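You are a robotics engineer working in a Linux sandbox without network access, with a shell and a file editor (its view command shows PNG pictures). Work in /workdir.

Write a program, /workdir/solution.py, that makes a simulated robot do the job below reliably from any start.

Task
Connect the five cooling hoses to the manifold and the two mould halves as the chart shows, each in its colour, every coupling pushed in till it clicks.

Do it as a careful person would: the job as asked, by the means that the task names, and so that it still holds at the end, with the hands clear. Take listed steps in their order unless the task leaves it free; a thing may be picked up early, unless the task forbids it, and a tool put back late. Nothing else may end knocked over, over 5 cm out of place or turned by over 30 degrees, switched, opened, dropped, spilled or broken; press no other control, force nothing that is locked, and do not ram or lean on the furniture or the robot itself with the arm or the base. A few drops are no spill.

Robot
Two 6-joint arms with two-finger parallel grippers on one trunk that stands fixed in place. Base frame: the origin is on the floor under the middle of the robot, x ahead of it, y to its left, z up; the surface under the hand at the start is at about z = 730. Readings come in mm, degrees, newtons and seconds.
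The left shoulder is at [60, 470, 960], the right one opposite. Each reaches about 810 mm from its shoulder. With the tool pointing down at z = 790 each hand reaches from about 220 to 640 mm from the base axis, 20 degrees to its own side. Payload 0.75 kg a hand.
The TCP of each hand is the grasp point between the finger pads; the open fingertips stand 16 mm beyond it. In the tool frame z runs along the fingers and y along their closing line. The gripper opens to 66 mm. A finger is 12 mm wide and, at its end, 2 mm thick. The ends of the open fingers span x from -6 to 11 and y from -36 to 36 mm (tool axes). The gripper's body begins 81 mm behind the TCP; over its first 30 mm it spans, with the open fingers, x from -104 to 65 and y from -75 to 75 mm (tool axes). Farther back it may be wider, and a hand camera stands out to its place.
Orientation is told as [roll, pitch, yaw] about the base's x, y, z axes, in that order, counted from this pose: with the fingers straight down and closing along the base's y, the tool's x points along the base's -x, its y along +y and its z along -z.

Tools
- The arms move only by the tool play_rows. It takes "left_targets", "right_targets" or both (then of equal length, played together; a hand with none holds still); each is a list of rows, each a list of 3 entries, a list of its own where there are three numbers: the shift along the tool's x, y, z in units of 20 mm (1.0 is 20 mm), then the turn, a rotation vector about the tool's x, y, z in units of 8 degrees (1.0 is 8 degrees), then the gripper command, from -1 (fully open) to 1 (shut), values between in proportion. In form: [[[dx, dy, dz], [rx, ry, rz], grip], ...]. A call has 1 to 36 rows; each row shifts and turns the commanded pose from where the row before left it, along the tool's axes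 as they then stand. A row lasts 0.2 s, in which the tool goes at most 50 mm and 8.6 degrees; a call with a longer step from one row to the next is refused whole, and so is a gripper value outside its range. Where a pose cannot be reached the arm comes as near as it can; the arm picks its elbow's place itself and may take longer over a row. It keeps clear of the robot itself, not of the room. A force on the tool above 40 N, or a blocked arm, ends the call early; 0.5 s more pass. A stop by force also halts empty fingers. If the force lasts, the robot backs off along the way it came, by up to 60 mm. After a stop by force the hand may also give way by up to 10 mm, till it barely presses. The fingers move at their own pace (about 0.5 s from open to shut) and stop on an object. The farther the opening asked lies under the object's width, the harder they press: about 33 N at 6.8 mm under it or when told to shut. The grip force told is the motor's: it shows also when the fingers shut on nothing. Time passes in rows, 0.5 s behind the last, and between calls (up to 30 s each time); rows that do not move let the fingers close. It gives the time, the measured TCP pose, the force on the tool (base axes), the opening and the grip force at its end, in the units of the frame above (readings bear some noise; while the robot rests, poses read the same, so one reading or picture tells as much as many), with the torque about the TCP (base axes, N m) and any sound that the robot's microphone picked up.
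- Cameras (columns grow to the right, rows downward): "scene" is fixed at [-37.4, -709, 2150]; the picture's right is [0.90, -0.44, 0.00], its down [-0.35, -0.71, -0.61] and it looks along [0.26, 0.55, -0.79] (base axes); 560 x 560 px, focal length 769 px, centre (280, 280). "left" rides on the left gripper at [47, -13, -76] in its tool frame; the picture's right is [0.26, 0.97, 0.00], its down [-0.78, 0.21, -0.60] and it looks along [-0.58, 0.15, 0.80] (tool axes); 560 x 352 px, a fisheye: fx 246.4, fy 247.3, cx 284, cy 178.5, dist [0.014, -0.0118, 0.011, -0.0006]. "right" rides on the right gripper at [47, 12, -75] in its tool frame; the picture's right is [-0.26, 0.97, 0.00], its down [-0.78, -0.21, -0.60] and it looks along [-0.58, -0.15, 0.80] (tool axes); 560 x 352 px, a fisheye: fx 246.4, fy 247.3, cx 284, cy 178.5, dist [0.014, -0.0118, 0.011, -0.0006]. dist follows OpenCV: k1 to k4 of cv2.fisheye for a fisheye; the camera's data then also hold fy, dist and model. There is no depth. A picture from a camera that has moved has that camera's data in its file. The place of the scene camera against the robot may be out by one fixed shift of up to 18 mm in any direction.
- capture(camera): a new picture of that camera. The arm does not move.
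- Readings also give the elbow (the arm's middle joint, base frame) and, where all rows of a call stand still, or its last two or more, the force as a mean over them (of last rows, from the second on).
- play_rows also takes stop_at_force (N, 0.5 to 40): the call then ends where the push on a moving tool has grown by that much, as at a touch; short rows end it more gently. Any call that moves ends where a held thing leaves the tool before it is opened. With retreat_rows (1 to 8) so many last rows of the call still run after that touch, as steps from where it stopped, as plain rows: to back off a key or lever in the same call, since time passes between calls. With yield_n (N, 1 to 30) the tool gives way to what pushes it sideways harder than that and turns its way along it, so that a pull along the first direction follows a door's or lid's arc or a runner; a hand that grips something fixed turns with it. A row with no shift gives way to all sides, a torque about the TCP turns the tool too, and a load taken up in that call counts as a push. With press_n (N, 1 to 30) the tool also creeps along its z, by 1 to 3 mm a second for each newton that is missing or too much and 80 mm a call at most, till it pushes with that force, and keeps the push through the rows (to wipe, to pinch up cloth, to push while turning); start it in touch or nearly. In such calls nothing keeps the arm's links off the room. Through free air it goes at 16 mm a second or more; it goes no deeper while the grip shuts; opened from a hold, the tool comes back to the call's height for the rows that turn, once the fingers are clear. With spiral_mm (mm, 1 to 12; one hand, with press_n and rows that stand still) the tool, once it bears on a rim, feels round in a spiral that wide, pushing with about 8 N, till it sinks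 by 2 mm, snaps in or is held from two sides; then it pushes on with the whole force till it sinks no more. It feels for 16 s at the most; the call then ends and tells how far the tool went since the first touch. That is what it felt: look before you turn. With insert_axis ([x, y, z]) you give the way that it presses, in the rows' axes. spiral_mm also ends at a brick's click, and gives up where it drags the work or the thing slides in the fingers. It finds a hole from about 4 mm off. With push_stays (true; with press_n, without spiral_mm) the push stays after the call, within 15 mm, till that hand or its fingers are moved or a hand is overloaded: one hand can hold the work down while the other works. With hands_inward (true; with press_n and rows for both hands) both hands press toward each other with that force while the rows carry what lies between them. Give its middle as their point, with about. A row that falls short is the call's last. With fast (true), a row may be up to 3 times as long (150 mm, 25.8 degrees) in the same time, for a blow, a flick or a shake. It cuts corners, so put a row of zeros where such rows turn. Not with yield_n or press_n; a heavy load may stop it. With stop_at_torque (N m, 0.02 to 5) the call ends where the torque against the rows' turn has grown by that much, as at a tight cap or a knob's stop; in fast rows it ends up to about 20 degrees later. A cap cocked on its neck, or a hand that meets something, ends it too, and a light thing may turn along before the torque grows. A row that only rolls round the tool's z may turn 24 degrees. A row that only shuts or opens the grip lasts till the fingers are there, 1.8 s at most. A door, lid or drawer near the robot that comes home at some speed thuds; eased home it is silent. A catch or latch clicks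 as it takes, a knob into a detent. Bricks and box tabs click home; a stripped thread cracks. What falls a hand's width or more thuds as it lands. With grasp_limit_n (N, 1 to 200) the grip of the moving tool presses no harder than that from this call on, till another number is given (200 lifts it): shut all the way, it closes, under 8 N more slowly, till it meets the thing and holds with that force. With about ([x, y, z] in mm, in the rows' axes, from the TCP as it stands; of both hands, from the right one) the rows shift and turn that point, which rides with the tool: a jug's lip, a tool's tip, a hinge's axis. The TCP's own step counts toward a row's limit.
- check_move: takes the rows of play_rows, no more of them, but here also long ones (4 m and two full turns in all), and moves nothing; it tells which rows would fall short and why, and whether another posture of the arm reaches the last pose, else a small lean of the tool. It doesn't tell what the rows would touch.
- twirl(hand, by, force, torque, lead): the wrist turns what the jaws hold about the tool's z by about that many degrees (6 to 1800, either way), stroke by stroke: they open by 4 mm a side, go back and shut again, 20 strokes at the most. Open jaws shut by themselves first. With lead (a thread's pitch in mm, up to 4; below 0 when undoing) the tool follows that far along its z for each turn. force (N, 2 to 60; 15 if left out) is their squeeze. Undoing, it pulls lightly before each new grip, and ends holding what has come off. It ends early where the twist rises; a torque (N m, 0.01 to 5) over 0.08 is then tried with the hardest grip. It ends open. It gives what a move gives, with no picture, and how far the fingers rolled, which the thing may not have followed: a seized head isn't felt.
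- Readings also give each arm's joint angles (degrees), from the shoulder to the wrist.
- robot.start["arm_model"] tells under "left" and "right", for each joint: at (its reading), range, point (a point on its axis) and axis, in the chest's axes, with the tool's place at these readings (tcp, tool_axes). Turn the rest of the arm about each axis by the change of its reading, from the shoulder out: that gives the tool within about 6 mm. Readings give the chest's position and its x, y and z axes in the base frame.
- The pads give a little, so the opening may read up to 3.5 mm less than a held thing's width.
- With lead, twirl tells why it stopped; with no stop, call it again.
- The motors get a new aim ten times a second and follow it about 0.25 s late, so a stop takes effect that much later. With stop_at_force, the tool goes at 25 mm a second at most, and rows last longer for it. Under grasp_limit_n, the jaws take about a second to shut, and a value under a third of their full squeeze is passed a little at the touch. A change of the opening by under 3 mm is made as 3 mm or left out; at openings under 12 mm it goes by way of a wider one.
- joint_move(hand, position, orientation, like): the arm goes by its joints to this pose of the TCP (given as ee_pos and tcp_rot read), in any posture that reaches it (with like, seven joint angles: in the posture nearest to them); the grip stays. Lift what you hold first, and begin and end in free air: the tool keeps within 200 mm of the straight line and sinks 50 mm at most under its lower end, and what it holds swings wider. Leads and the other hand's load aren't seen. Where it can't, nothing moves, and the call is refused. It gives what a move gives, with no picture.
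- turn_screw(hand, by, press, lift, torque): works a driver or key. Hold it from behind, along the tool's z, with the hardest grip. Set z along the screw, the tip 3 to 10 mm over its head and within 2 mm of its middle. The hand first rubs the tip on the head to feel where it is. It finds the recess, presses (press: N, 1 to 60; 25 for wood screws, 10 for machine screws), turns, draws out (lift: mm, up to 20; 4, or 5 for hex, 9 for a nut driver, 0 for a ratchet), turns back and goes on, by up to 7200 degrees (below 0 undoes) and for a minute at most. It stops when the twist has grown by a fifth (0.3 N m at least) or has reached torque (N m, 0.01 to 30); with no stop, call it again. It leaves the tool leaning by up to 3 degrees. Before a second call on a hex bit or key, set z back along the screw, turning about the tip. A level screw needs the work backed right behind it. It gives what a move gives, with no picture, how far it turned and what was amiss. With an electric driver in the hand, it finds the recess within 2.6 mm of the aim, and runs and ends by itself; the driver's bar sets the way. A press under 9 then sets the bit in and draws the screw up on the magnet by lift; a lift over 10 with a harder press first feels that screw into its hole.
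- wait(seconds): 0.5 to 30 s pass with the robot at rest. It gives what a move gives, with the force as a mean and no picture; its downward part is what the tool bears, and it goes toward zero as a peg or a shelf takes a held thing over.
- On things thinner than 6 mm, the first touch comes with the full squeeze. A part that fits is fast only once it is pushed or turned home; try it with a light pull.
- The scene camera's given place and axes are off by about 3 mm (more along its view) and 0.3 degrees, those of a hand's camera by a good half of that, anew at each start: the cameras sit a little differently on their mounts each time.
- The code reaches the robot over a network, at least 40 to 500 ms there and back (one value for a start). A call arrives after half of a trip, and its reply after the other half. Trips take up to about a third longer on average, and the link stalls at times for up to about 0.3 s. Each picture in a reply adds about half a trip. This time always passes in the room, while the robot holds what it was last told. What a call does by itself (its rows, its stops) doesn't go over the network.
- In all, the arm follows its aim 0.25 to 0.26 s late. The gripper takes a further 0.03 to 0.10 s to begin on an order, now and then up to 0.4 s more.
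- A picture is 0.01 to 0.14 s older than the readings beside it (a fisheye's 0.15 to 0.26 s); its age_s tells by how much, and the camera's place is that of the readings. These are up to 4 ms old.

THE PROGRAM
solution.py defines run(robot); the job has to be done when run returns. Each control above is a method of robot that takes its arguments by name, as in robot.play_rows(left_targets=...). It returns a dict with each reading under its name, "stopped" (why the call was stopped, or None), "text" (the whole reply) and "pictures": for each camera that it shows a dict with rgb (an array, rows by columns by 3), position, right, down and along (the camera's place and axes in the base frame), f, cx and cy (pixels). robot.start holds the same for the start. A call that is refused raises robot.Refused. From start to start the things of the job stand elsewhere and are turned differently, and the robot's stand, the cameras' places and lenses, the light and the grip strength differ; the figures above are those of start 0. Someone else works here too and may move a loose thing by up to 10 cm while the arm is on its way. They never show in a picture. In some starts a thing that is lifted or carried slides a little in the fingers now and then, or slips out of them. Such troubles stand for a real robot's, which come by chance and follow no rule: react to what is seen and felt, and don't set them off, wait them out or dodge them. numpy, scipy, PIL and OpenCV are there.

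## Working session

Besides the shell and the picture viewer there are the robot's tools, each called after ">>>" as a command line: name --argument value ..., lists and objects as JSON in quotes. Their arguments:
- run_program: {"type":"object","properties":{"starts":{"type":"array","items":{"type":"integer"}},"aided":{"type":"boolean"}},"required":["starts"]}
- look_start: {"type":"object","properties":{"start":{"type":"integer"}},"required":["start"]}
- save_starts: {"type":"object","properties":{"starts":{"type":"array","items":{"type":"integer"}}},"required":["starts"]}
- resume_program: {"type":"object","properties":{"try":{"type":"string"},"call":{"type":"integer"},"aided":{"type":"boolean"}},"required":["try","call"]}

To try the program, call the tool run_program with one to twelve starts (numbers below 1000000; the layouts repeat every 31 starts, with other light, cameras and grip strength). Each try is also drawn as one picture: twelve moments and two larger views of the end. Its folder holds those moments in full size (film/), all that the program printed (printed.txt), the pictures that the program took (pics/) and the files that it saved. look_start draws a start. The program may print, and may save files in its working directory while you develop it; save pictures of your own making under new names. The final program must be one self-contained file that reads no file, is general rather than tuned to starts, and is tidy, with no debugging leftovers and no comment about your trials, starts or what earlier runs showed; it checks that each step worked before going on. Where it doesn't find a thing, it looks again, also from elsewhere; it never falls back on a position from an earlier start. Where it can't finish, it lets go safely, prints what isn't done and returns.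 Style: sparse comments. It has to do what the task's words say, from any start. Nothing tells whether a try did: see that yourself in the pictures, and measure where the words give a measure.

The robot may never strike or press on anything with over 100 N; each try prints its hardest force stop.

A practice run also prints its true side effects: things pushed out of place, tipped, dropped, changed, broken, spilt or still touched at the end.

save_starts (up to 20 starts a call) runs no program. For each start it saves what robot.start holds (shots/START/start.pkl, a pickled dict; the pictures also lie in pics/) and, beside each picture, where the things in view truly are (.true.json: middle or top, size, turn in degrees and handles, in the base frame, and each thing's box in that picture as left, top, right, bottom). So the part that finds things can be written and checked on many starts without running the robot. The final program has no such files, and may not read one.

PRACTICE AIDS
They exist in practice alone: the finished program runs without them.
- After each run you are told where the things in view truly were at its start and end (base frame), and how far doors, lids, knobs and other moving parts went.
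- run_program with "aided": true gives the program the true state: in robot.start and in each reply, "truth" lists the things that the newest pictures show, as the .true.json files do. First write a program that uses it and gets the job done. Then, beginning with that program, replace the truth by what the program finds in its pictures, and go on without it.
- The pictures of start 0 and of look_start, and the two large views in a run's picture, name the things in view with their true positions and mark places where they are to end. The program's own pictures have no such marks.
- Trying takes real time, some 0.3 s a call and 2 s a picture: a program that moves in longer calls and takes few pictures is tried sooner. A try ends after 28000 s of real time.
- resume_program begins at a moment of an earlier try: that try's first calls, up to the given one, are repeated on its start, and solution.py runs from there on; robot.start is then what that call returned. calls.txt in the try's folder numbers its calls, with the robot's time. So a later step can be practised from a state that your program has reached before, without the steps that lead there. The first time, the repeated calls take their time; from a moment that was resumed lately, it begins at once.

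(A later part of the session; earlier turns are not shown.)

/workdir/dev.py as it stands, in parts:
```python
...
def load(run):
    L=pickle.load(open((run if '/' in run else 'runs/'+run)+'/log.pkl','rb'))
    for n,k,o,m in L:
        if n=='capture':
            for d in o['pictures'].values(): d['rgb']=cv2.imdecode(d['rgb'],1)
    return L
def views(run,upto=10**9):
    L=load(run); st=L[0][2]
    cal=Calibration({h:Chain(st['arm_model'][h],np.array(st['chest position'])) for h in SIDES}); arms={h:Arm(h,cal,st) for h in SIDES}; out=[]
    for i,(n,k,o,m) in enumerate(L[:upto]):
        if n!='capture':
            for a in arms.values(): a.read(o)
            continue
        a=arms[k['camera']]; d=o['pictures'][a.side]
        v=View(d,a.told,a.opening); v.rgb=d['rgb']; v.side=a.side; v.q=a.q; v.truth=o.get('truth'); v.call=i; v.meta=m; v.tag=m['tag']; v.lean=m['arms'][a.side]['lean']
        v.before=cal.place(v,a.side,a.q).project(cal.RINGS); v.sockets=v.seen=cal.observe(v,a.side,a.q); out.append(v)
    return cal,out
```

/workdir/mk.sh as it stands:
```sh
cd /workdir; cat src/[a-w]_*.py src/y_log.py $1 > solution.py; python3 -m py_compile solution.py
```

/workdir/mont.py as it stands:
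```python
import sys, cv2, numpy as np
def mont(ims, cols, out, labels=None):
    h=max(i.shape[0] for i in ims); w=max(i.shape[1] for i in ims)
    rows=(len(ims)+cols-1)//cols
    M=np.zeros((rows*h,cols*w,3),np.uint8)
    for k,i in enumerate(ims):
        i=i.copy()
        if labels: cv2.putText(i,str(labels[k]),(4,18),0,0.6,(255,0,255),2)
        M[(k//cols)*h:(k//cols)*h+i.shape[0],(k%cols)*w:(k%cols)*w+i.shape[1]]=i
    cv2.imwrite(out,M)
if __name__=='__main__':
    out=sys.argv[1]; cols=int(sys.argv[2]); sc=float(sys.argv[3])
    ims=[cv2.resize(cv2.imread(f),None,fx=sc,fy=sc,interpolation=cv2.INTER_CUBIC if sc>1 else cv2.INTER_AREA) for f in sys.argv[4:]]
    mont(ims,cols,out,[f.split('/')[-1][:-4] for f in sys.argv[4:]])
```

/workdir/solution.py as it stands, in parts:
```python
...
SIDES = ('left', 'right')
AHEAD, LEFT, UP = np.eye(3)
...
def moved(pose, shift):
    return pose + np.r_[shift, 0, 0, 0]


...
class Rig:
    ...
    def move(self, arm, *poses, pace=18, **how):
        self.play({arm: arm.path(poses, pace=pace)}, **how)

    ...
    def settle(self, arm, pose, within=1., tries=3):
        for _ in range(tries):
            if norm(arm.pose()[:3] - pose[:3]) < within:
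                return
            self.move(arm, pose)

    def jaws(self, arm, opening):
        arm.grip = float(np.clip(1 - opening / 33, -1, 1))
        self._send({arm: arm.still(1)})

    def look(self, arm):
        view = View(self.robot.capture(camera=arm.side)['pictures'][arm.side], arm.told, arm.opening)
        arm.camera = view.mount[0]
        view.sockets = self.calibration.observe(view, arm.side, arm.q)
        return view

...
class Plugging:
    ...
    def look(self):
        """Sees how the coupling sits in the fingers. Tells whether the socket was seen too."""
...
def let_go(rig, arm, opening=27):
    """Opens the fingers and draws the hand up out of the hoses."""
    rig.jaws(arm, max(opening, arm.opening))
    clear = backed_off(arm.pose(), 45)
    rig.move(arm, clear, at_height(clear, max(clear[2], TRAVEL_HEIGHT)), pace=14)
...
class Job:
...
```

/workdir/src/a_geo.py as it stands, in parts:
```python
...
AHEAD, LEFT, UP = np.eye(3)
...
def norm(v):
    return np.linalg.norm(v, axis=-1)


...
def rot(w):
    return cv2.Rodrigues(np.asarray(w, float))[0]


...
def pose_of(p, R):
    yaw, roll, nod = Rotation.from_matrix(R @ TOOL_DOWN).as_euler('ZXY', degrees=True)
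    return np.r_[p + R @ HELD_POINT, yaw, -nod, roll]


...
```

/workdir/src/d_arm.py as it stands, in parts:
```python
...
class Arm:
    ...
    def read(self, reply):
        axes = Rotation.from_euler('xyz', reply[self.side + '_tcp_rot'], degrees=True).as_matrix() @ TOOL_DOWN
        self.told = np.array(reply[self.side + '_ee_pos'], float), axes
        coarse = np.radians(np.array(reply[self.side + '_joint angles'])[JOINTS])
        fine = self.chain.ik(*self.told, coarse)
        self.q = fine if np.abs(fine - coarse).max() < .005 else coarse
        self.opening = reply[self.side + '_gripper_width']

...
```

```bash
cd /workdir; cat runs/013_start1/out.txt; tail -32 runs/013_start7/out.txt
```

```text
28 survey {'red': [12, 50, 50], 'blue': [12, 47, 51], 'yellow': [6, 45, 45]} 12.175105277
28    red True [-112.1 -503.8    8.4] -91 m1.06 [-106.1  -38.1    9.7] 88 m1.06
28    red True [-148.9 -411.     8.2] -87 m1.06 [-164.4   53.2    9.5] 91 m1.06
28    blue True [-152.7 -583.6    9.4] -87 m1.06 [-178.1 -118.     9.3] 92 m1.05
28    blue True [-223.5 -409.5    8.3] -92 m1.06 [-209.2   54.8    9. ] 87 m0.99
28    yellow True [ -32.5 -465.4    9.2] -86 m1.07 [ -59.  -171.3   10. ] 95 m1.06
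28   option red [('F', ('right', 3.5)), ('4', ('left', 1.1))]
28   option red [('B', ('left', 1.2)), ('3', ('left', 4.1))]
28   option blue [('2', ('left', 2.1)), ('C', ('right', 5.8))]
28   option blue [('A', ('left', 1.2)), ('1', ('left', 1.1))]
28   option yellow [('E', ('left', 9.0)), ('D', ('left', 4.7))]
28 PLUG red B left [-164.3   50.2    6.7   91.2   19.7    0. ] 30.0 3.579696791
31 hover [-166.2   56.2    7.8] [-1.8  3.  -1.7] 91 -2 m 1.06
33 hover [-166.4   57.     7.2] [-0.2  0.7 -0.5] 91 -2 m 1.06
38 down [-0.7  0.   0.5 -0.4 -0.1  0.2] [0.8, -1.0, 3.2]
39 down [-0.9 -2.2  6.2 -0.2  0.3 -0. ] [-11.1, -2.8, 28.3]
40 shut 14.3 [ 3.1 -1.6  3.9 -0.2  0.2 -0.4]
43 held [-3.6  1.5 14.6] tip [-26.3   1.7  22.4] ang [ 0.4 19. ] m 1.06 ['B', '2'] now [-22.   -1.5  -6.2]
45 held [-5.4  1.9 16.7] tip [-28.3   2.2  23.9] ang [ 0.5 17.4] m 1.06 ['B', '2'] now [-16.3   0.8  -8.9]
47 near [-6.3 -0.2 -0.9]
48 near [-4.2 -0.5 -0.1]
49 touch [ 2.1  0.6 -0.6] [-6.9, 1.5, 0.8]
50 push 3 [ 2.8  0.7 -1.2] [-6.4, 1.5, 0.5]
51 push 6 [ 3.   0.6 -1. ] [-8.4, 1.5, -6.9]
52 push 10 [4.7 0.6 0.2] [-12.2, 0.6, -6.4]
53 push 14 [8.  0.5 0.5] [-15.1, 1.0, -2.5]
54 push 18 [8.3 0.5 0.4] [-27.1, 2.1, 1.2]
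55 push 22 [8.4 0.4 0.2] [-28.6, 2.6, 2.1]
56 push 26 [8.7 0.4 0.2] [-31.6, 3.4, -0.6]
57 push 30 [10.4  0.3  0.7] [-33.9, 2.6, -0.4]
58 push 33 [12.4  0.   1.7] [-35.3, 3.0, -2.4]
60 pull 12.29765168108976 [11.9  0.5  1.8] [10.5, -3.0, -3.5]
75 survey {'red': [38, 76, 82], 'blue': [17, 57, 59], 'yellow': [0, 44, 45]} 13.932307701
75    red True B 0 m1.00 [-146.8 -405.5    9.1] -75 m1.06
75    red True [-112.2 -503.8    8.8] -91 m1.06 [-106.4  -38.1    9.8] 88 m1.02
75    blue True [-154.5 -583.4    9.8] -87 m1.06 [-180.2 -117.9    9.3] 89 m0.98
75    blue True [-223.5 -409.5    8.6] -92 m1.06 [-209.6   54.7    9.4] 88 m0.94
75    yellow True [ -32.5 -465.5    9.1] -86 m1.07 [ -59.1 -170.3    9.9] 94 m1.06
75   option red [('3', ('left', 2.1))]
75 PLUG red 3 left [-147.6 -402.5    6.6  -75.3   18.4    0. ] 25.0 0.4009469589999952
78 hover [-147.6 -407.     8.2] [-0.7 -1.5 -0.8] -76 -3 m 1.06
80 hover [-147.9 -407.9    8.3] [-0.4 -0.8  0.1] -76 -3 m 1.06
83 down [-0.9  0.6  0.5 -0.1 -0.2  0. ] [-3.7, 6.6, 2.1]
84 down [ 0.1  1.6  6.1 -0.1 -0.1  0.1] [-7.6, 12.7, 12.5]
85 shut 14.3 [ 2.4 -0.1  4.4 -0.   0.3  0.4]
88 held [-2.1  1.2 12. ] tip [-24.8   1.5  19.7] ang [ 0.7 18.8] m 0.96 ['C', '3', 'D'] now [-26.3   0.5  -4.5]
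90 held [-3.8  1.7 14.1] tip [-26.7   1.9  21.1] ang [ 0.4 16.9] m 0.97 ['B', 'C', '3', 'D'] now [-13.6   0.1  -9. ]
92 near [-5.9 -0.6  1.3]
93 near [-4.3 -0.7  2. ]
94 near [-4.3 -0.  -0.5]
95 touch [ 0.5  0.3 -0.8] [-12.3, 7.8, 6.0]
96 push 3 [ 1.4  0.3 -0.5] [-1.6, -1.2, -2.7]
97 push 6 [ 2.2  0.2 -0.3] [-4.4, -1.3, -3.8]
98 push 10 [ 2.5  0.2 -0.3] [-9.4, 0.3, -5.0]
99 push 14 [6.2 0.3 1.4] [-12.7, 0.1, -6.5]
100 push 18 [7.8 0.1 1.6] [-27.2, 7.4, 2.3]
101 push 22 [8.8 0.1 1.3] [-29.8, 6.4, 3.5]
102    ** None snap
102 push 26 [13.  -0.1  1. ] [-27.6, 3.6, 0.9]
104 pull 12.927697162213128 [12.9  0.2  0.5] [3.4, -1.2, 0.1]
119 survey {'red': [26, 66, 71], 'blue': [16, 55, 57], 'yellow': [0, 45, 45]} 13.156373234999997
119    red True B 0 m1.00 3 0 m1.00
119    red True [-112.  -503.9    8.4] -91 m1.06 [-105.3  -38.9    9.7] 89 m0.88
119    blue True [-154.  -583.5    9.5] -87 m1.06
119    blue True [-225.1 -409.4    8.4] -92 m1.06 [-210.4   55.5    8. ] 88 m0.89
119    yellow True [ -32.1 -465.6    8.7] -86 m1.07 [ -57.6 -169.8    8.6] 94 m1.06
119   option red [('F', ('right', 3.5)), ('4', None)]
119   option blue [('A', ('left', 1.2)), ('1', ('left', 1.1))]
119   option yellow [('E', ('left', 9.0)), ('D', ('left', 4.7))]
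119 PLUG blue A left [-210.6   52.     6.7   87.8   19.9    0. ] 30.0 1.9247907669999975
122 hover [-212.5   58.3    6.6] [-2.   2.7 -1.4] 87 -1 m 1.06
124 hover [-212.7   58.5    6.3] [-0.2  0.2 -0.3] 87 -1 m 1.06
127 down [-0.2 -0.6 -0.2 -0.1 -0.1 -0.1] [1.0, -0.9, 1.7]
128 down [ 0.  -2.6  4.8 -0.2  0.2 -0.3] [-14.7, -4.9, 30.8]
129 shut 14.3 [ 2.9 -1.9  3.  -0.5  0.2 -0.6]
132 held [-3.9  1.5 14.8] tip [-26.5   1.5  22.8] ang [-0.1 19.6] m 1.06 ['1', 'A'] now [-24.5  -1.   -7.7]
134 held [-4.9  1.5 16.4] tip [-27.7   1.5  23.9] ang [ 0.  18.3] m 1.06 ['1', 'A'] now [-13.5   0.7  -8.2]
136 near [-5.2  1.3  0.9]
137 near [-4.9  0.9  0.3]
138 near [-3.9  0.6 -0.1]
139 touch [ 1.2 -0.7 -0.4] [-6.6, 0.7, 0.4]
140 push 3 [ 1.4 -0.5 -0.4] [-4.2, 0.4, 1.2]
141 push 6 [ 2.6  0.2 -0.4] [-6.0, 1.1, 0.4]
142 push 10 [ 4.7  0.2 -0.3] [-13.4, 1.4, -1.0]
143 push 14 [ 7.6 -0.1  0.8] [-15.6, 1.4, 0.2]
144 push 18 [7.9 0.1 0.6] [-26.7, 1.7, 2.4]
145 push 22 [8.5 0.3 0.6] [-28.1, 1.4, 2.2]
146 push 26 [9.4 0.2 0.6] [-31.7, 1.2, 2.7]
147 push 30 [11.3 -0.1  0.6] [-31.1, 0.5, 1.8]
148 push 33 [16.1 -0.4  1.3] [-33.1, 1.9, -1.2]
150 pull 15.95684881906758 [15.8  0.1  1.2] [5.5, -0.4, 0.5]
165 survey {'red': [26, 56, 71], 'blue': [25, 63, 66], 'yellow': [22, 42, 67]} 14.400685081999995
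165    red True B 0 m1.00 3 0 m1.00
165    red True [-111.8 -503.9    8.2] -91 m1.06 [-105.1  -38.9   10. ] 89 m0.57
165    blue True [-153.9 -583.5    9.4] -87 m1.06
165    blue True A 0 m1.00 [-245.2 -340.3    8.3] -97 m1.05
165    yellow True [ -32.1 -465.4    8.7] -86 m1.07 [ -57.6 -170.     8.5] 95 m1.06
165   option blue [('1', ('left', 1.1))]
165 PLUG blue 1 left [-244.8 -336.8    6.8  -97.1   20.5    0. ] 30.0 0.3966678359999918
168 hover [-246.8 -341.     8.9] [-1.6 -0.7  0.6] -97 -1 m 1.06
170 hover [-246.8 -341.3    8.5] [ 0.  -0.3 -0.4] -97 -2 m 1.06
174 down [ 0.8  1.9  1.2  0.1 -0.1  0.3] [-1.8, 4.2, 2.6]
175 down [ 1.6  3.2  4.9  0.4 -0.1  0.2] [-5.3, 12.3, 15.0]
176 shut 14.3 [5.3 0.1 3.2 0.8 0.4 0.4]
179 held [-5.6  1.6 12.2] tip [-28.5   2.   19.2] ang [ 1.  17.1] m 0.79 ['1', '4'] now [-22.5   0.4  -5.4]
181 held [-7.8  1.8 12. ] tip [-31.4   2.   16.2] ang [0.6 9.9] m 1.01 ['1', '4'] now [-13.    0.7  -3.4]
183 near [-7.3 -0.9  0.6]
184 near [-4.3 -0.3 -0.5]
185 touch [-1.5  0.9 -3.2] [-11.7, 3.3, 2.4]
186 push 3 [-1.6  0.6 -3.6] [0.8, -3.3, -2.3]
187 push 6 [-1.7  0.5 -3.6] [0.3, -4.3, -4.4]
188 push 10 [-1.6  0.6 -3.5] [-2.1, -5.1, -4.2]
189 push 14 [-1.5  0.6 -3.3] [-8.1, -3.2, -6.2]
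192 held [-7.5  2.  12.7] tip [-31.1   2.   16.8] ang [-0.   9.6] m 0.76 ['1', '4'] now [-24.9  -0.7  -4. ]
194 held [-8.6  2.  13.4] tip [-32.3   2.1  17.1] ang [0.3 8.8] m 0.81 ['1', '4'] now [-16.9   0.9  -5.7]
196 near [-5.6 -0.2  0.5]
197 near [-4.1 -0.1  0.6]
198 touch [ 2.3  0.6 -0.8] [-6.4, 2.2, 1.1]
199 push 3 [ 2.4  0.7 -0.9] [-9.6, 2.1, 0.9]
200 push 6 [ 2.4  0.7 -1. ] [-9.0, 2.1, 4.1]
201 push 10 [ 2.5  0.6 -1. ] [-16.7, 3.8, 2.5]
202 push 14 [ 2.6  0.6 -1. ] [-20.3, 4.0, 5.1]
205 held [-8.5  1.8 14. ] tip [-32.3   1.7  17.5] ang [-0.2  8.4] m 0.72 ['1', '4'] now [-25.3  -0.6  -4. ]
207 held [-9.1  2.3 14.4] tip [-32.9   2.3  17.5] ang [0.1 7.5] m 0.82 ['1', '4'] now [-16.8  -0.6  -5.4]
209 near [-5.5  0.2  2.2]
210 near [-4.4 -0.5  2.9]
211 touch [1.7 0.9 2.7] [-5.8, 3.2, 0.9]
212 push 3 [1.9 0.8 2.8] [-9.1, 2.7, 1.6]
213 push 6 [2.1 0.8 2.8] [-13.1, 3.2, 3.9]
214 push 10 [2.1 0.8 2.7] [-16.3, 3.5, 2.5]
215 push 14 [2.2 0.8 2.8] [-20.1, 3.5, 3.2]
218 held [-8.6  1.8 15. ] tip [-32.4   1.7  18.2] ang [-0.2  7.7] m 0.77 ['1', '4'] now [-25.2  -0.1  -3.2]
220 held [-8.8  2.4 15.7] tip [-32.6   2.4  18.8] ang [0.2 7.5] m 0.86 ['1', '4'] now [-16.6  -0.8  -6.7]
222 near [-6.5  1.4 -2.5]
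223 near [-3.7 -0.2 -2.9]
224 touch [-0.3 -2.9 -4.3] [-9.5, 2.4, 1.9]
225 push 3 [-0.3 -2.9 -4.3] [0.0, -1.8, -2.5]
226 push 6 [-0.3 -2.8 -4.3] [-1.8, -4.0, -4.8]
227 push 10 [-0.2 -2.7 -4.2] [-7.1, -3.0, -3.9]
228 push 14 [-0.2 -2.7 -4.1] [-9.6, -2.6, -3.9]
231 held [-8.7  2.1 16.1] tip [-32.4   2.   19.3] ang [-0.3  7.8] m 0.80 ['1', '4'] now [-23.6  -1.2  -3.8]
233 held [-9.1  2.2 16.8] tip [-32.9   2.1  20.1] ang [-0.3  7.8] m 0.84 ['1', '4'] now [-17.4  -0.1  -6. ]
235 near [-5.7  2.3 -0.8]
236 near [-4.9  2.7  0.2]
237 touch [3.9 1.2 0.6] [-3.5, 0.0, 1.3]
238 push 3 [4.9 1.  0.5] [-9.8, 1.7, 2.9]
239 push 6 [5.8 1.1 0.5] [-14.1, 2.3, 2.3]
240 push 10 [6.6 1.2 0.4] [-16.0, 0.5, 2.0]
241 push 14 [9.2 1.3 0.2] [-19.8, 2.9, -1.1]
242 push 18 [9.3 1.4 0.1] [-25.6, 2.8, -0.5]
243 push 22 [9.5 1.4 0.1] [-25.9, 0.4, -0.7]
244 push 26 [10.1  0.9  0.3] [-28.2, -0.2, -1.7]
245 push 30 [12.4  0.8  1.6] [-30.3, 0.0, -3.9]
246 push 33 [20.1  0.6  5. ] [-28.3, 0.1, -4.7]
248 pull 19.587820195221607 [19.2  1.   4.4] [0.9, 1.3, -1.0]
118    red True B 0 m1.00 3 0 m1.00
118    red True [ -32.1 -482.2    9. ] -89 m1.06 [-35.  -17.1  12.5] 91 m1.06
118    blue True [-226.   -18.6   12. ] 90 m1.06 [-218.4 -482.9    8.3] -90 m1.06
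118    blue True [-188.9   15.3   12.1] 90 m1.06 [-179.3 -448.7    8.8] -89 m1.05
118    yellow True [-83.4 -75.3  11.2] 88 m1.06 [ -89.  -371.1    9.8] -91 m1.06
118   option red [('F', ('right', 5.8)), ('4', None)]
118   option blue [('C', ('right', 3.6)), ('2', ('left', 1.1))]
118   option blue [('A', ('left', 1.1)), ('1', ('left', 1.5))]
118   option yellow [('E', ('left', 8.6)), ('D', ('left', 5.6))]
118 PLUG blue A left [-188.9   13.2    6.7   89.8   20.     0. ] 30.0 2.7996025659999972
121 hover [-186.4   17.9    7. ] [ 2.5  2.6 -5.1] 90 0 m 1.06
123 hover [-186.5   18.     6.9] [-0.1  0.1 -0.1] 90 -0 m 1.06
126 down [-0.2 -0.5 -0.4 -0.3 -0.2  0.2] [0.2, -0.4, 3.0]
127 down [ 0.2 -3.4  5.3 -0.3 -0.1 -0.1] [-4.6, -3.9, 23.2]
128    ** stopped in row 1 (left hand): the force on the tool passed its limit at 40 N (the readings are from after the stop); the commanded pose is now the measured one None
128 Traceback (most recent call last):
  File "solution.py", line 1235, in run
    job.plug(g, s)
    ~~~~~~~~^^^^^^
  File "solution.py", line 1194, in plug
    Plugging(self.rig, pick(self.rig, grasp), socket).run()
                       ~~~~^^^^^^^^^^^^^^^^^
  File "solution.py", line 1027, in pick
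    rig.jaws(arm, 0 if grasp.coupling else 4)
    ~~~~~~~~^^^^^^^^^^^^^^^^^^^^^^^^^^^^^^^^^
  File "solution.py", line 569, in jaws
    self._send({arm: arm.still(1)})
    ~~~~~~~~~~^^^^^^^^^^^^^^^^^^^^^
  File "solution.py", line 546, in _send
    raise Setback(stopped)
<run_path>.Setback: stopped in row 1 (left hand): the force on the tool passed its limit at 40 N (the readings are from after the stop); the commanded pose is now the measured one
```

View /workdir/runs/013_start1/film.png

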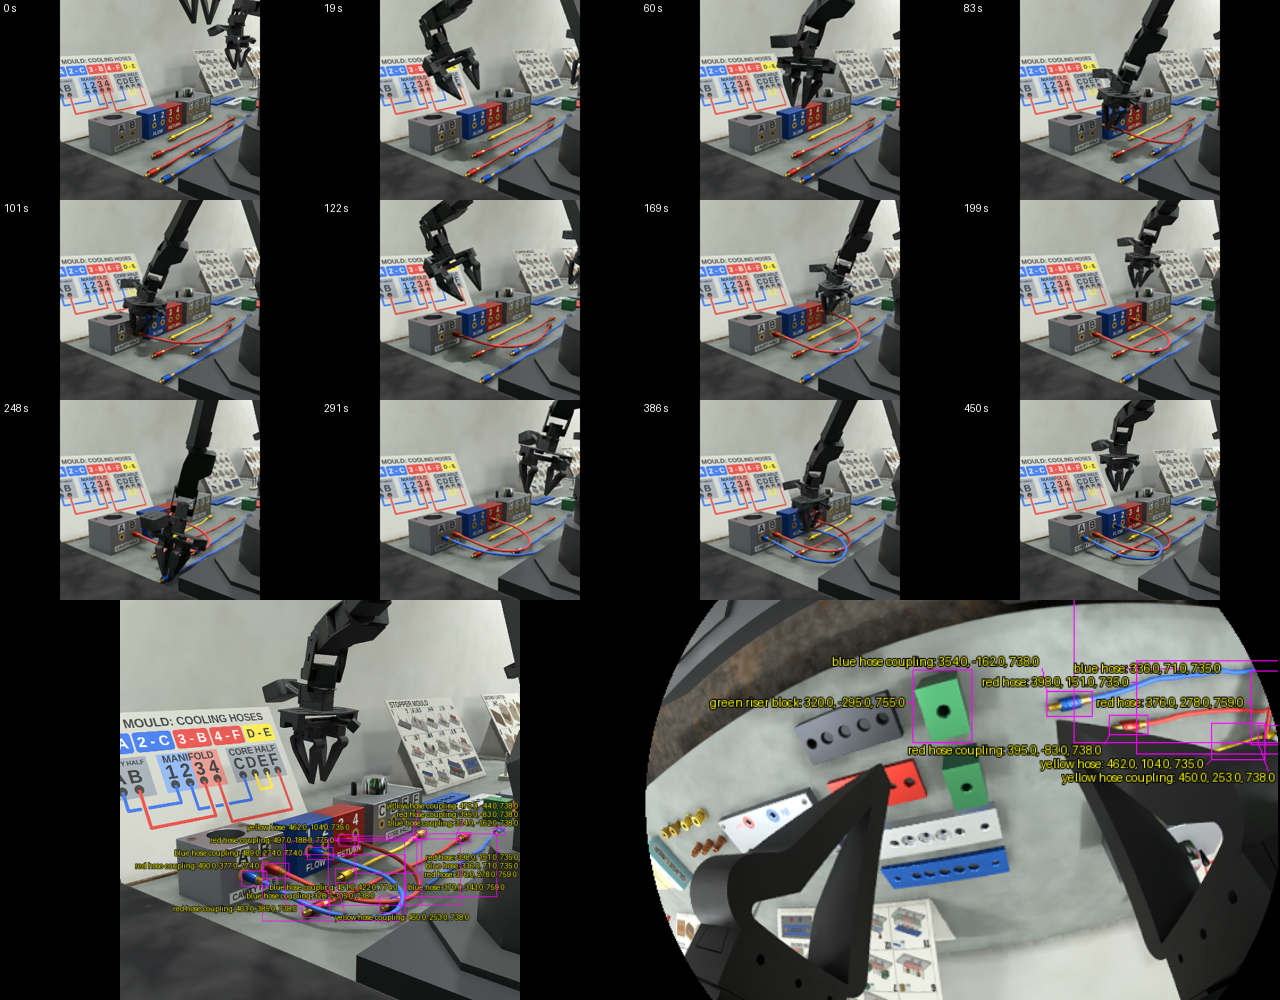

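```bash
cd /workdir && grep -E "PLUG|down|shut|held|touch|push (18|22|26|30|33)|snap|pull" runs/013_start7/out.txt | head -34; cat > t2.py <<'E'
exec(open('dev.py').read())
ims=[];lab=[]
for r in ('013_start1','013_start7'):
  cal,V=views(r); print(cal.x[:4])
  for v in V:
    if v.tag and v.tag.startswith('plug'):
        p,R=v.tool
        T=[t for t in v.truth if t['name'].endswith('coupling')]
        t=min(T,key=lambda t:norm(np.array(t['centre'])-cal.x[:3]-p))
        c=(np.array(t['centre'])-cal.x[:3])@rot(UP*cal.x[3])
        print(r,v.call,pose_of(p,R),'truth in tool',(c-p)@R,t['tilt'],t['yaw'],t['foot_top_z'])
        if pose_of(p,R)[0]>-60 and len(ims)<12:
            ims.append(cv2.resize(v.rgb[90:240,240:380,::-1],None,fx=2,fy=2,interpolation=cv2.INTER_CUBIC)); lab.append(str(v.call))
mont(ims,6,'v/a.png',lab)
E
python3 t2.py; ls runs/013_start1/film
```

```text
26 PLUG red B left [-118.8   -5.9    6.8   87.6   20.8    0. ] 30.0 2.5169788540000013
35 down [ 1.1 -1.2  1.3 -0.3 -0.3 -0.2] [0.3, -1.6, 2.8]
36 down [ 1.1 -2.9  5.5 -0.3 -0.2 -0.3] [-3.3, -1.8, 15.4]
37 shut 14.3 [ 1.4 -2.1  3.7 -0.1 -0.1 -0.4]
40 held [-3.8  0.2 12.3] tip [-26.6   0.5  19.9] ang [ 0.9 18.3] m 1.05 ['B', '2', '3'] now [-21.5   0.3  -3.2]
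42 held [-4.6  0.2 12.9] tip [-27.4   0.7  20.2] ang [ 1.2 17.8] m 1.05 ['B', '2', '3'] now [-14.4   0.8  -7.4]
47 touch [ 0.7  0.3 -0.5] [-9.5, 2.2, 3.8]
52 push 18 [8.3 0.6 0.9] [-25.8, 4.7, 2.1]
53 push 22 [8.7 0.3 0.7] [-29.3, 3.4, 3.6]
54    ** None snap
54 push 26 [12.4  0.   1.3] [-26.3, 0.6, 0.1]
56 pull 12.32791690686745 [12.1  0.9  1.2] [-2.7, 2.3, 4.1]
71 PLUG red 3 left [-155.5 -404.1    6.8  -81.8   20.9    0. ] 25.0 0.40924740599999865
79 down [ 1.1  1.5  0.4 -0.1 -0.2 -0.1] [-4.1, 7.3, 2.0]
80 down [ 3.1  1.7  5.2  0.1 -0.2 -0.1] [-8.6, 13.9, 10.8]
81 shut 14.5 [ 5.  -0.9  3.7  0.3  0.3  0.4]
84 held [-1.5  0.6 12.7] tip [-24.2   0.3  20.6] ang [-0.5 19.3] m 0.94 ['C', '3', 'D'] now [-27.1  -0.2  -4.1]
86 held [-2.4  0.4 13.5] tip [-25.3  -0.   20.6] ang [-1.1 17.1] m 1.02 ['D', 'C'] now [-13.8   0.3  -6.6]
88 held [-2.9  0.4 14.5] tip [-25.8  -0.1  21.6] ang [-1.3 17.3] m 0.62 ['C', '3', 'D'] now [-23.6   0.3 -11.7]
93 touch [ 1.5 -0.8 -0.1] [-7.7, 5.6, 2.8]
98 push 18 [ 8.6 -1.4  0.3] [-22.2, 5.7, -1.1]
99 push 22 [ 9.5 -1.7  0. ] [-26.9, 7.8, -1.1]
100 push 26 [11.9 -2.1  0.9] [-20.0, -0.6, -9.0]
101    ** None snap
101 push 30 [14.4 -2.6  1.2] [-32.2, 7.4, -2.5]
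103 pull 14.30752923692667 [14.2 -0.2  0.1] [6.0, -2.1, 0.7]
118 PLUG blue A left [-188.9   13.2    6.7   89.8   20.     0. ] 30.0 2.7996025659999972
126 down [-0.2 -0.5 -0.4 -0.3 -0.2  0.2] [0.2, -0.4, 3.0]
127 down [ 0.2 -3.4  5.3 -0.3 -0.1 -0.1] [-4.6, -3.9, 23.2]
[510.9 421.7 729.7   0. ]
013_start1 31 [-161.5   31.4   58.9   91.4   19.6   -0.1] truth in tool [-5.7  4.9 66.6] 90 -178.0 [728.0, 748.0]
013_start1 33 [-165.4   43.    29.3   90.8   17.7   -0.2] truth in tool [-5.4  1.4 34.7] 90 -178.0 [728.0, 748.0]
013_start1 43 [-50.6 -47.2  41.3  -0.4  20.1   7.9] truth in tool [-1.8  1.3 13.9] 91 87.0 [758.0, 780.0]
013_start1 45 [-47.2 -45.7  40.   -0.2  18.6   7.9] truth in tool [-1.6  1.8 13.6] 90 91.0 [757.0, 778.0]
013_start1 78 [-150.7 -386.5   61.2  -75.    18.6    0.3] truth in tool [-1.8 -4.7 67.3] 88 6.0 [728.0, 749.0]
013_start1 80 [-149.9 -393.4   28.2  -75.5   17.    -0.3] truth in tool [-6.4 -3.3 33.8] 88 6.0 [728.0, 749.0]
013_start1 88 [ -52.6 -235.    41.3    0.1   19.8   -0.5] truth in tool [-1.8  2.3 13.7] 93 99.0 [758.0, 780.0]
013_start1 90 [ -42.2 -235.5   37.9   -0.6   19.     0.1] truth in tool [-1.3  1.9 14.1] 92 96.0 [755.0, 776.0]
013_start1 122 [-209.8   32.8   60.6   87.7   19.7   -0.3] truth in tool [-5.3  5.3 68.4] 90 178.0 [730.0, 746.0]
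013_start1 124 [-213.5   45.8   30.    87.2   18.7    0.3] truth in tool [-4.   0.8 35.2] 90 178.0 [730.0, 746.0]
013_start1 132 [-53.4  -2.6  40.4  -0.3  19.6   8. ] truth in tool [-2.5  1.7 14.3] 90 90.0 [758.0, 778.0]
013_start1 134 [-44.   -1.3  40.3   0.1  19.9   8. ] truth in tool [-2.1  1.3 14.1] 90 89.0 [758.0, 778.0]
013_start1 168 [-240.6 -318.    60.8  -96.5   20.3    0.2] truth in tool [-5.7 -5.7 69. ] 90 -7.0 [729.0, 747.0]
013_start1 170 [-244.6 -327.6   27.5  -97.    18.7    0.1] truth in tool [-8.5 -2.5 34.1] 90 -7.0 [729.0, 747.0]
013_start1 179 [ -52.2 -147.4   38.8   -0.2   19.7    0.2] truth in tool [-5.   1.8 15.4] 91 95.0 [756.0, 776.0]
013_start1 181 [ -44.5 -147.    38.4   -0.6   17.    -0.1] truth in tool [-4.8  1.4 14.6] 89 84.0 [755.0, 776.0]
013_start1 192 [ -59.1 -148.7   44.4   -0.6    9.9   -0.2] truth in tool [-4.3  2.1 15.9] 81 58.0 [757.0, 783.0]
013_start1 194 [ -52.3 -147.8   43.     0.2    9.7   -0. ] truth in tool [-4.7  1.1 15.5] 81 58.0 [755.0, 782.0]
013_start1 205 [ -59.  -148.5   44.     0.     9.2   -0. ] truth in tool [-4.5  1.8 15.4] 81 57.0 [756.0, 783.0]
013_start1 207 [ -51.1 -149.3   42.9    0.4    8.6   -0.2] truth in tool [-4.6  1.6 15.3] 80 57.0 [755.0, 782.0]
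013_start1 218 [ -57.9 -147.7   45.3   -0.1    7.6   -0.1] truth in tool [-4.4  2.  15.6] 82 63.0 [758.0, 784.0]
013_start1 220 [ -49.6 -149.3   42.3   -0.     7.8    0.2] truth in tool [-5.1  1.6 15.7] 82 64.0 [755.0, 781.0]
013_start1 231 [ -57.7 -149.1   46.9   -0.3    7.7   -0.2] truth in tool [-4.2  1.5 15.1] 82 63.0 [760.0, 786.0]
013_start1 233 [ -52.1 -148.5   45.2    0.3    7.8   -0.3] truth in tool [-4.6  1.8 15.5] 82 64.0 [758.0, 784.0]
[516.  369.7 730.7  -0. ]
013_start7 29 [-118.7  -26.3   59.4   87.7   20.5   -0.1] truth in tool [-5.6  5.4 68.6] 90 178.0 [728.0, 748.0]
013_start7 31 [-115.3  -14.3   29.5   87.1   19.3   -0.3] truth in tool [-5.2  8.5 36.2] 90 178.0 [728.0, 748.0]
013_start7 40 [-49.5 -44.2  42.   -0.   19.9   0.2] truth in tool [ 2.6  2.1 11.9] 92 83.0 [760.0, 781.0]
013_start7 42 [-43.3 -43.7  38.6  -0.5  18.6  -0.6] truth in tool [ 2.   1.6 12.7] 91 87.0 [757.0, 777.0]
013_start7 74 [-156.6 -385.8   62.3  -81.9   21.     0. ] truth in tool [ 0.6 -6.3 69.7] 90 10.0 [730.0, 746.0]
013_start7 76 [-157.1 -395.    26.2  -82.2   19.3   -0.1] truth in tool [-4.5 -4.5 32.6] 90 10.0 [730.0, 746.0]
013_start7 84 [ -53.1 -234.7   42.7    0.3   19.9   -0.1] truth in tool [ 3.2  2.6 13.5] 91 -111.0 [762.0, 779.0]
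013_start7 86 [ -40.9 -234.    40.     0.7   19.6   -0.1] truth in tool [ 3.5  3.  13.6] 90 -101.0 [759.0, 776.0]
013_start7 88 [ -51.4 -234.1   37.1    1.2   16.8    0. ] truth in tool [ 3.5  3.  12.8] 88 -33.0 [755.0, 774.0]
013_start7 121 [-187.1   -6.8   60.6   89.7   19.7   -0.5] truth in tool [-7.   8.6 70.1] 90 -180.0 [730.0, 746.0]
013_start7 123 [-186.1    5.7   29.4   89.5   20.4    0. ] truth in tool [-5.4  9.1 36.6] 90 -180.0 [730.0, 746.0]
00_0s.png
01_19s.png
02_60s.png
03_83s.png
04_101s.png
05_122s.png
06_169s.png
07_199s.png
08_248s.png
09_291s.png
10_386s.png
11_450s.png
```

View /workdir/v/a.png

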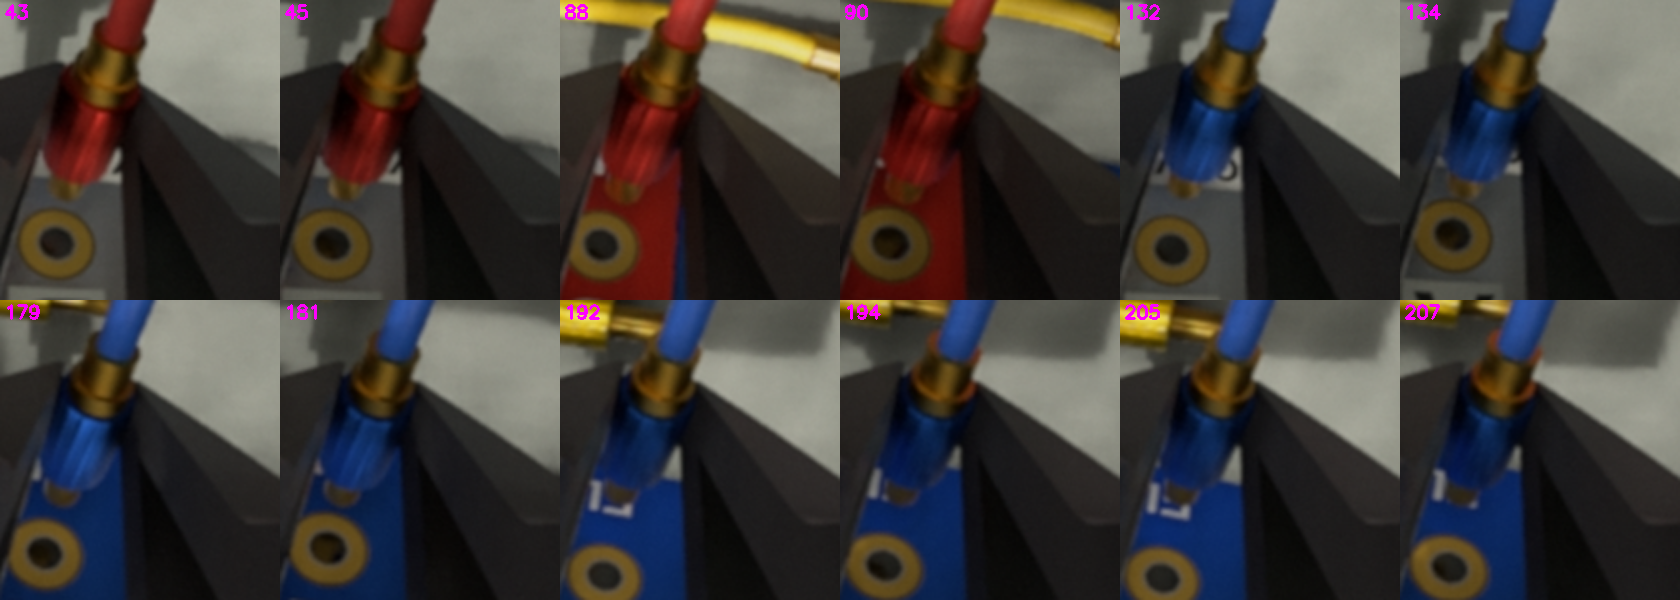

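```bash
cd /workdir && sed -n 52,60p runs/013_start1/calls.txt | cut -c1-150; cat > res.py <<'E'
# usage: res.py run call experiment.py  -> solution.py that restores the rig's state at that call
exec(open('dev.py').read())
import base64,os,zlib
run,call,exp=sys.argv[1],int(sys.argv[2]),sys.argv[3]
L=load(run); st=L[0][2]
base=L[0][3].get('base',0); i=call-base
m=L[i][3]
if 'cal' in m: c=m['cal']
else:
    cal,V=views(run,i+1); c={k:getattr(cal,k) for k in ('x','P','found','seen_at','sightings')}
    for h in SIDES: m['arms'][h].update(camera=[v for v in V if v.side==h][-1].mount[0],grip=-1. if L[i][2][h+'_gripper_width']>60 else 1. if L[i][2][h+'_finger_force']>20 else 1-L[i][2][h+'_gripper_width']/33)
last=[e[2] for e in L[:i+1] if e[0]!='capture'][-1]
start={**{k:v for k,v in last.items() if k not in('pictures','truth')},'arm_model':st['arm_model'],'chest position':st['chest position']}
S=dict(start=start,cal=c,arms=m['arms'],base=call,job=m.get('job'))
open('/tmp/exp.py','w').write('RESUME = pickle.loads(__import__("zlib").decompress(__import__("base64").b64decode(%r)))\n'%base64.b64encode(zlib.compress(pickle.dumps(S)))+open(exp).read())
os.system('sh mk.sh /tmp/exp.py')
E
cat > src/y_log.py <<'E'
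# ---- development only
import pickle, sys, time, traceback, copy
np.set_printoptions(linewidth=200, suppress=True, precision=1)
LOG = []; OUT = []; STATE = {}; RESUME = None
def pr(*a):
    if not OUT: OUT.append(open('out.txt', 'w'))
    print(STATE.get('n', 0), *a, file=OUT[0], flush=True)
class Spy:
    def __init__(s, robot):
        s.r = robot; s.start = RESUME['start'] if RESUME else robot.start; s.Refused = robot.Refused
        STATE['n'] = RESUME['base'] if RESUME else 0
        LOG.append(('start', {}, s.start, dict(base=STATE['n'], cal=RESUME and RESUME['cal'])))
    def __getattr__(s, name):
        def f(**k):
            o = getattr(s.r, name)(**k); STATE['n'] += 1
            job = STATE['job']; rig = job.rig
            if 'truth' in o and name == 'capture': STATE['truth'] = o['truth']
            o2 = dict(o); o2.pop('text', None)
            if name == 'capture':
                o2['pictures'] = {c: {**d, 'rgb': cv2.imencode('.png', d['rgb'])[1]} for c, d in o['pictures'].items()}
            elif o['stopped'] or o.get('heard'): pr('   **', o['stopped'], o.get('heard'))
            STATE['reply'] = o if name != 'capture' else STATE.get('reply')
            LOG.append((name, k if name == 'capture' else {n: len(v) if isinstance(v, list) else v for n, v in k.items()}, o2,
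                        dict(tag=STATE.get('tag'), cal=copy.deepcopy({n: v for n, v in vars(rig.calibration).items() if n != 'chains'}), job=dict(plugged=copy.copy(job.plugged)),
                             arms={a.side: dict(lean=a.lean, goal=a.goal, aim=a.aim, sag=a.sag, grip=a.grip, camera=a.camera) for a in rig.arms})))
            if STATE['n'] % 100 == 0: save()
            return o
        return f
def save(): pickle.dump(LOG, open('log.pkl', 'wb'))
def begin(robot):
    job = STATE['job'] = Job(Spy(robot))
    if RESUME:
        vars(job.rig.calibration).update(copy.deepcopy(RESUME['cal'])); vars(job).update(RESUME['job'] or {})
        for a in job.rig.arms: vars(a).update(RESUME['arms'][a.side])
    return job
def truth_near(p):
    cal = STATE['job'].rig.calibration
    T = [((np.array(t['centre']) - cal.x[:3]) @ rot(UP * cal.x[3]), t['tilt'], t['centre']) for t in STATE.get('truth') or [] if t['name'].endswith('coupling')]
    return min(T, key=lambda t: norm(t[0] - p)) if T else None
E
python3 - <<'E'
s=open('/workdir/dev.py').read()
s=s.replace("    for i,(n,k,o,m) in enumerate(L[:upto]):\n","    base=L[0][3].get('base',0)\n    if L[0][3].get('cal'): vars(cal).update(L[0][3]['cal'])\n    for i,(n,k,o,m) in enumerate(L[:upto]):\n").replace("v.call=i;","v.call=i+base;")
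open('/workdir/dev.py','w').write(s)
E
cat > src/z_t2.py <<'E'
def run(robot):
    job = begin(robot); rig = job.rig; arm = rig.arms[0]
    F = lambda: (STATE['reply']['left_contact_force'], arm.opening)
    def see(): rig.look(arm); pr('  truth', truth_near(arm.pose()[:3]), arm.pose())
    try:
        see()
        pose = arm.pose()
        rig.move(arm, pose, free=False); pr('eased', arm.pose(), F()); pose = arm.pose()
        rig.jaws(arm, 23); pr('open', arm.pose(), F()); see()
        goal = moved(pose, [-19, 0, -3])
        rig.move(arm, goal, pace=6); rig.settle(arm, goal); see()
        rig.jaws(arm, 0); pr('shut', arm.pose(), F()); see()
        rig.clicked = False
        for force in (4, 10, 16, 20, 24, 28, 31, 34):
            goal[0] = arm.pose()[0] + 1
            rig.move(arm, goal, free=False, force=force * AHEAD); pr(force, arm.pose(), F())
            if rig.clicked: break
        see()
        rig.move(arm, arm.pose(), free=False)
        for force in (4, 8):
            rig.move(arm, moved(arm.pose(), -AHEAD), free=False, force=-force * AHEAD); pr('pull', force, arm.pose(), F())
        rig.move(arm, arm.pose(), free=False)
        let_go(rig, arm, 24); see()
    except Exception: pr(traceback.format_exc())
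    finally: save()
E
python3 res.py 013_start1 55 src/z_t2.py; python3 - <<'E'
import pickle
L=pickle.load(open('/workdir/runs/013_start1/log.pkl','rb'))
for i in list(range(52,60))+list(range(143,150)): print(i,L[i][2]['left_gripper_width'],L[i][2]['left_finger_force'],L[i][2]['left_ft_torque'])
E
```

```text
52 98.0 s play_rows
53 99.5 s play_rows
54 100.7 s play_rows
55 102.0 s play_rows
56 103.4 s play_rows
57 104.8 s play_rows
58 106.0 s play_rows
59 107.6 s play_rows
60 108.9 s play_rows
52 14.3 32.5 [0.01, 0.12, 0.01]
53 14.3 33.0 [0.09, 0.22, 0.07]
54 14.3 32.9 [-0.07, -0.02, -0.02]
55 14.3 33.4 [0.02, 0.14, 0.04]
56 14.3 33.3 [-0.02, 0.13, 0.12]
57 14.3 33.0 [0.02, 0.2, 0.16]
58 14.3 32.9 [-0.01, 0.26, 0.21]
59 14.3 32.8 [0.15, -0.11, -0.04]
143 14.3 33.2 [-0.16, 0.06, -0.04]
144 14.3 33.6 [-0.08, -0.01, -0.02]
145 14.3 33.1 [-0.13, 0.11, -0.02]
146 14.3 32.9 [-0.06, 0.29, 0.04]
147 14.3 33.0 [0.11, 0.58, 0.24]
148 14.3 33.1 [-0.1, 0.23, 0.06]
149 14.3 33.0 [-0.04, -0.2, -0.05]
```

>>> resume_program --try "013_start1" --call 55 --aided true

```text
start 1: the program ran to its end; ended at 130 s after 22 calls; force stops 0; side effects: none; picture: runs/014_start1/film.png
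truly, at the start (base frame, mm): blue hose middle [290.0, 245.0, 734.0]; blue hose coupling middle [299.0, 479.0, 738.0], turned 178.0 degrees; blue hose coupling middle [284.0, 11.0, 738.0], turned -2.0 degrees; blue hose middle [341.0, 71.0, 734.0]; blue hose coupling middle [330.0, 305.0, 738.0], turned -177.0 degrees; blue hose coupling middle [355.0, -162.0, 738.0], turned 3.0 degrees; red hose middle [350.0, 243.0, 735.0]; red hose coupling middle [344.0, 477.0, 738.0], turned -178.0 degrees; red hose coupling middle [358.0, 9.0, 738.0], turned 2.0 degrees; red hose middle [398.0, 151.0, 735.0]; red hose coupling middle [403.0, 385.0, 738.0], turned 179.0 degrees; red hose coupling middle [395.0, -83.0, 738.0], turned -1.0 degrees; yellow hose middle [462.0, 104.0, 735.0]; yellow hose coupling middle [450.0, 253.0, 738.0], turned 5.0 degrees; yellow hose coupling middle [475.0, -44.0, 738.0], turned -174.0 degrees; green riser block middle [320.0, -295.0, 755.0], turned -90.0 degrees
truly, at the end (base frame, mm): blue hose middle [290.0, 245.0, 734.0]; blue hose coupling middle [299.0, 479.0, 738.0], turned 178.0 degrees; blue hose coupling middle [284.0, 11.0, 738.0], turned -2.0 degrees; blue hose middle [336.0, 71.0, 735.0]; blue hose coupling middle [328.0, 305.0, 738.0], turned 179.0 degrees; blue hose coupling middle [353.0, -162.0, 738.0], turned 4.0 degrees; red hose middle [363.0, 235.0, 750.0]; red hose coupling middle [497.0, 378.0, 775.0], turned 92.0 degrees; red hose coupling middle [360.0, 16.0, 738.0], turned 4.0 degrees; red hose middle [398.0, 151.0, 735.0]; red hose coupling middle [403.0, 385.0, 738.0], turned 179.0 degrees; red hose coupling middle [395.0, -83.0, 738.0], turned -1.0 degrees; yellow hose middle [462.0, 104.0, 735.0];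 yellow hose coupling middle [450.0, 253.0, 738.0], turned 5.0 degrees; yellow hose coupling middle [475.0, -44.0, 738.0], turned -174.0 degrees; green riser block middle [320.0, -295.0, 755.0], turned -90.0 degrees
```

```bash
cd /workdir; cat runs/014_start1/out.txt; cat > t2.py <<'E'
exec(open('dev.py').read())
cal,V=views('014_start1')
mont([cv2.resize(v.rgb[60:240,220:380,::-1],None,fx=1.6,fy=1.6,interpolation=cv2.INTER_CUBIC) for v in V],6,'v/a.png',[v.call for v in V])
E
python3 t2.py
```

```text
56   truth (array([-21.6, -43.5,  47.4]), 85, [490.0, 378.0, 777.0]) [-22.2 -45.4  50.1  -1.6  17.    8.5]
57 eased [-22.9 -45.2  50.   -1.8  16.7   8.4] ([-5.2, 1.7, 0.6], 14.3)
58 open [-21.1 -45.6  50.4  -1.9  17.    8.3] ([-1.2, 0.5, 1.2], 23.4)
59   truth (array([-21.7, -45.5,  44.4]), 92, [490.0, 376.0, 774.0]) [-21.3 -45.4  50.2  -1.9  17.    8.3]
62   truth (array([-21.7, -44.5,  44.4]), 94, [490.0, 377.0, 774.0]) [-42.3 -44.7  47.3  -1.6  16.6   8.4]
63 shut [-42.1 -45.1  47.4  -1.6  16.6   8.3] ([-4.6, 1.1, 0.9], 9.4)
64   truth (array([-21.7, -43.4,  44.4]), 93, [490.0, 378.0, 774.0]) [-42.2 -45.   47.4  -1.6  16.6   8.3]
65 4 [-42.  -44.9  47.2  -1.8  16.4   8.4] ([-9.1, 2.7, 2.6], 9.4)
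66 10 [-41.6 -45.   47.1  -1.8  16.4   8.6] ([-17.4, 2.9, 2.9], 9.4)
67 16 [-41.4 -44.7  46.8  -2.1  16.3   8.9] ([-18.5, 2.1, 3.0], 9.4)
68 20 [-40.5 -44.4  47.   -2.1  16.5   9. ] ([-15.6, 0.5, -3.5], 9.4)
69    ** None snap
69 24 [-34.8 -45.2  50.4  -2.1  17.3   8.7] ([-18.9, 0.3, -5.8], 9.4)
70   truth (array([-14.7, -43.3,  45.4]), 89, [497.0, 378.0, 775.0]) [-34.8 -45.   50.4  -2.1  17.3   8.7]
72 pull 4 [-35.2 -45.4  50.4  -1.8  17.4   8.3] ([7.3, 0.3, -5.0], 9.4)
73 pull 8 [-35.3 -45.5  50.4  -1.3  17.5   8.2] ([13.2, 0.9, -3.5], 9.4)
77   truth (array([-14.4, -43.4,  45.4]), 90, [497.0, 378.0, 775.0]) [-49.9 -52.9 172.3  -1.8  17.3   8.1]
```

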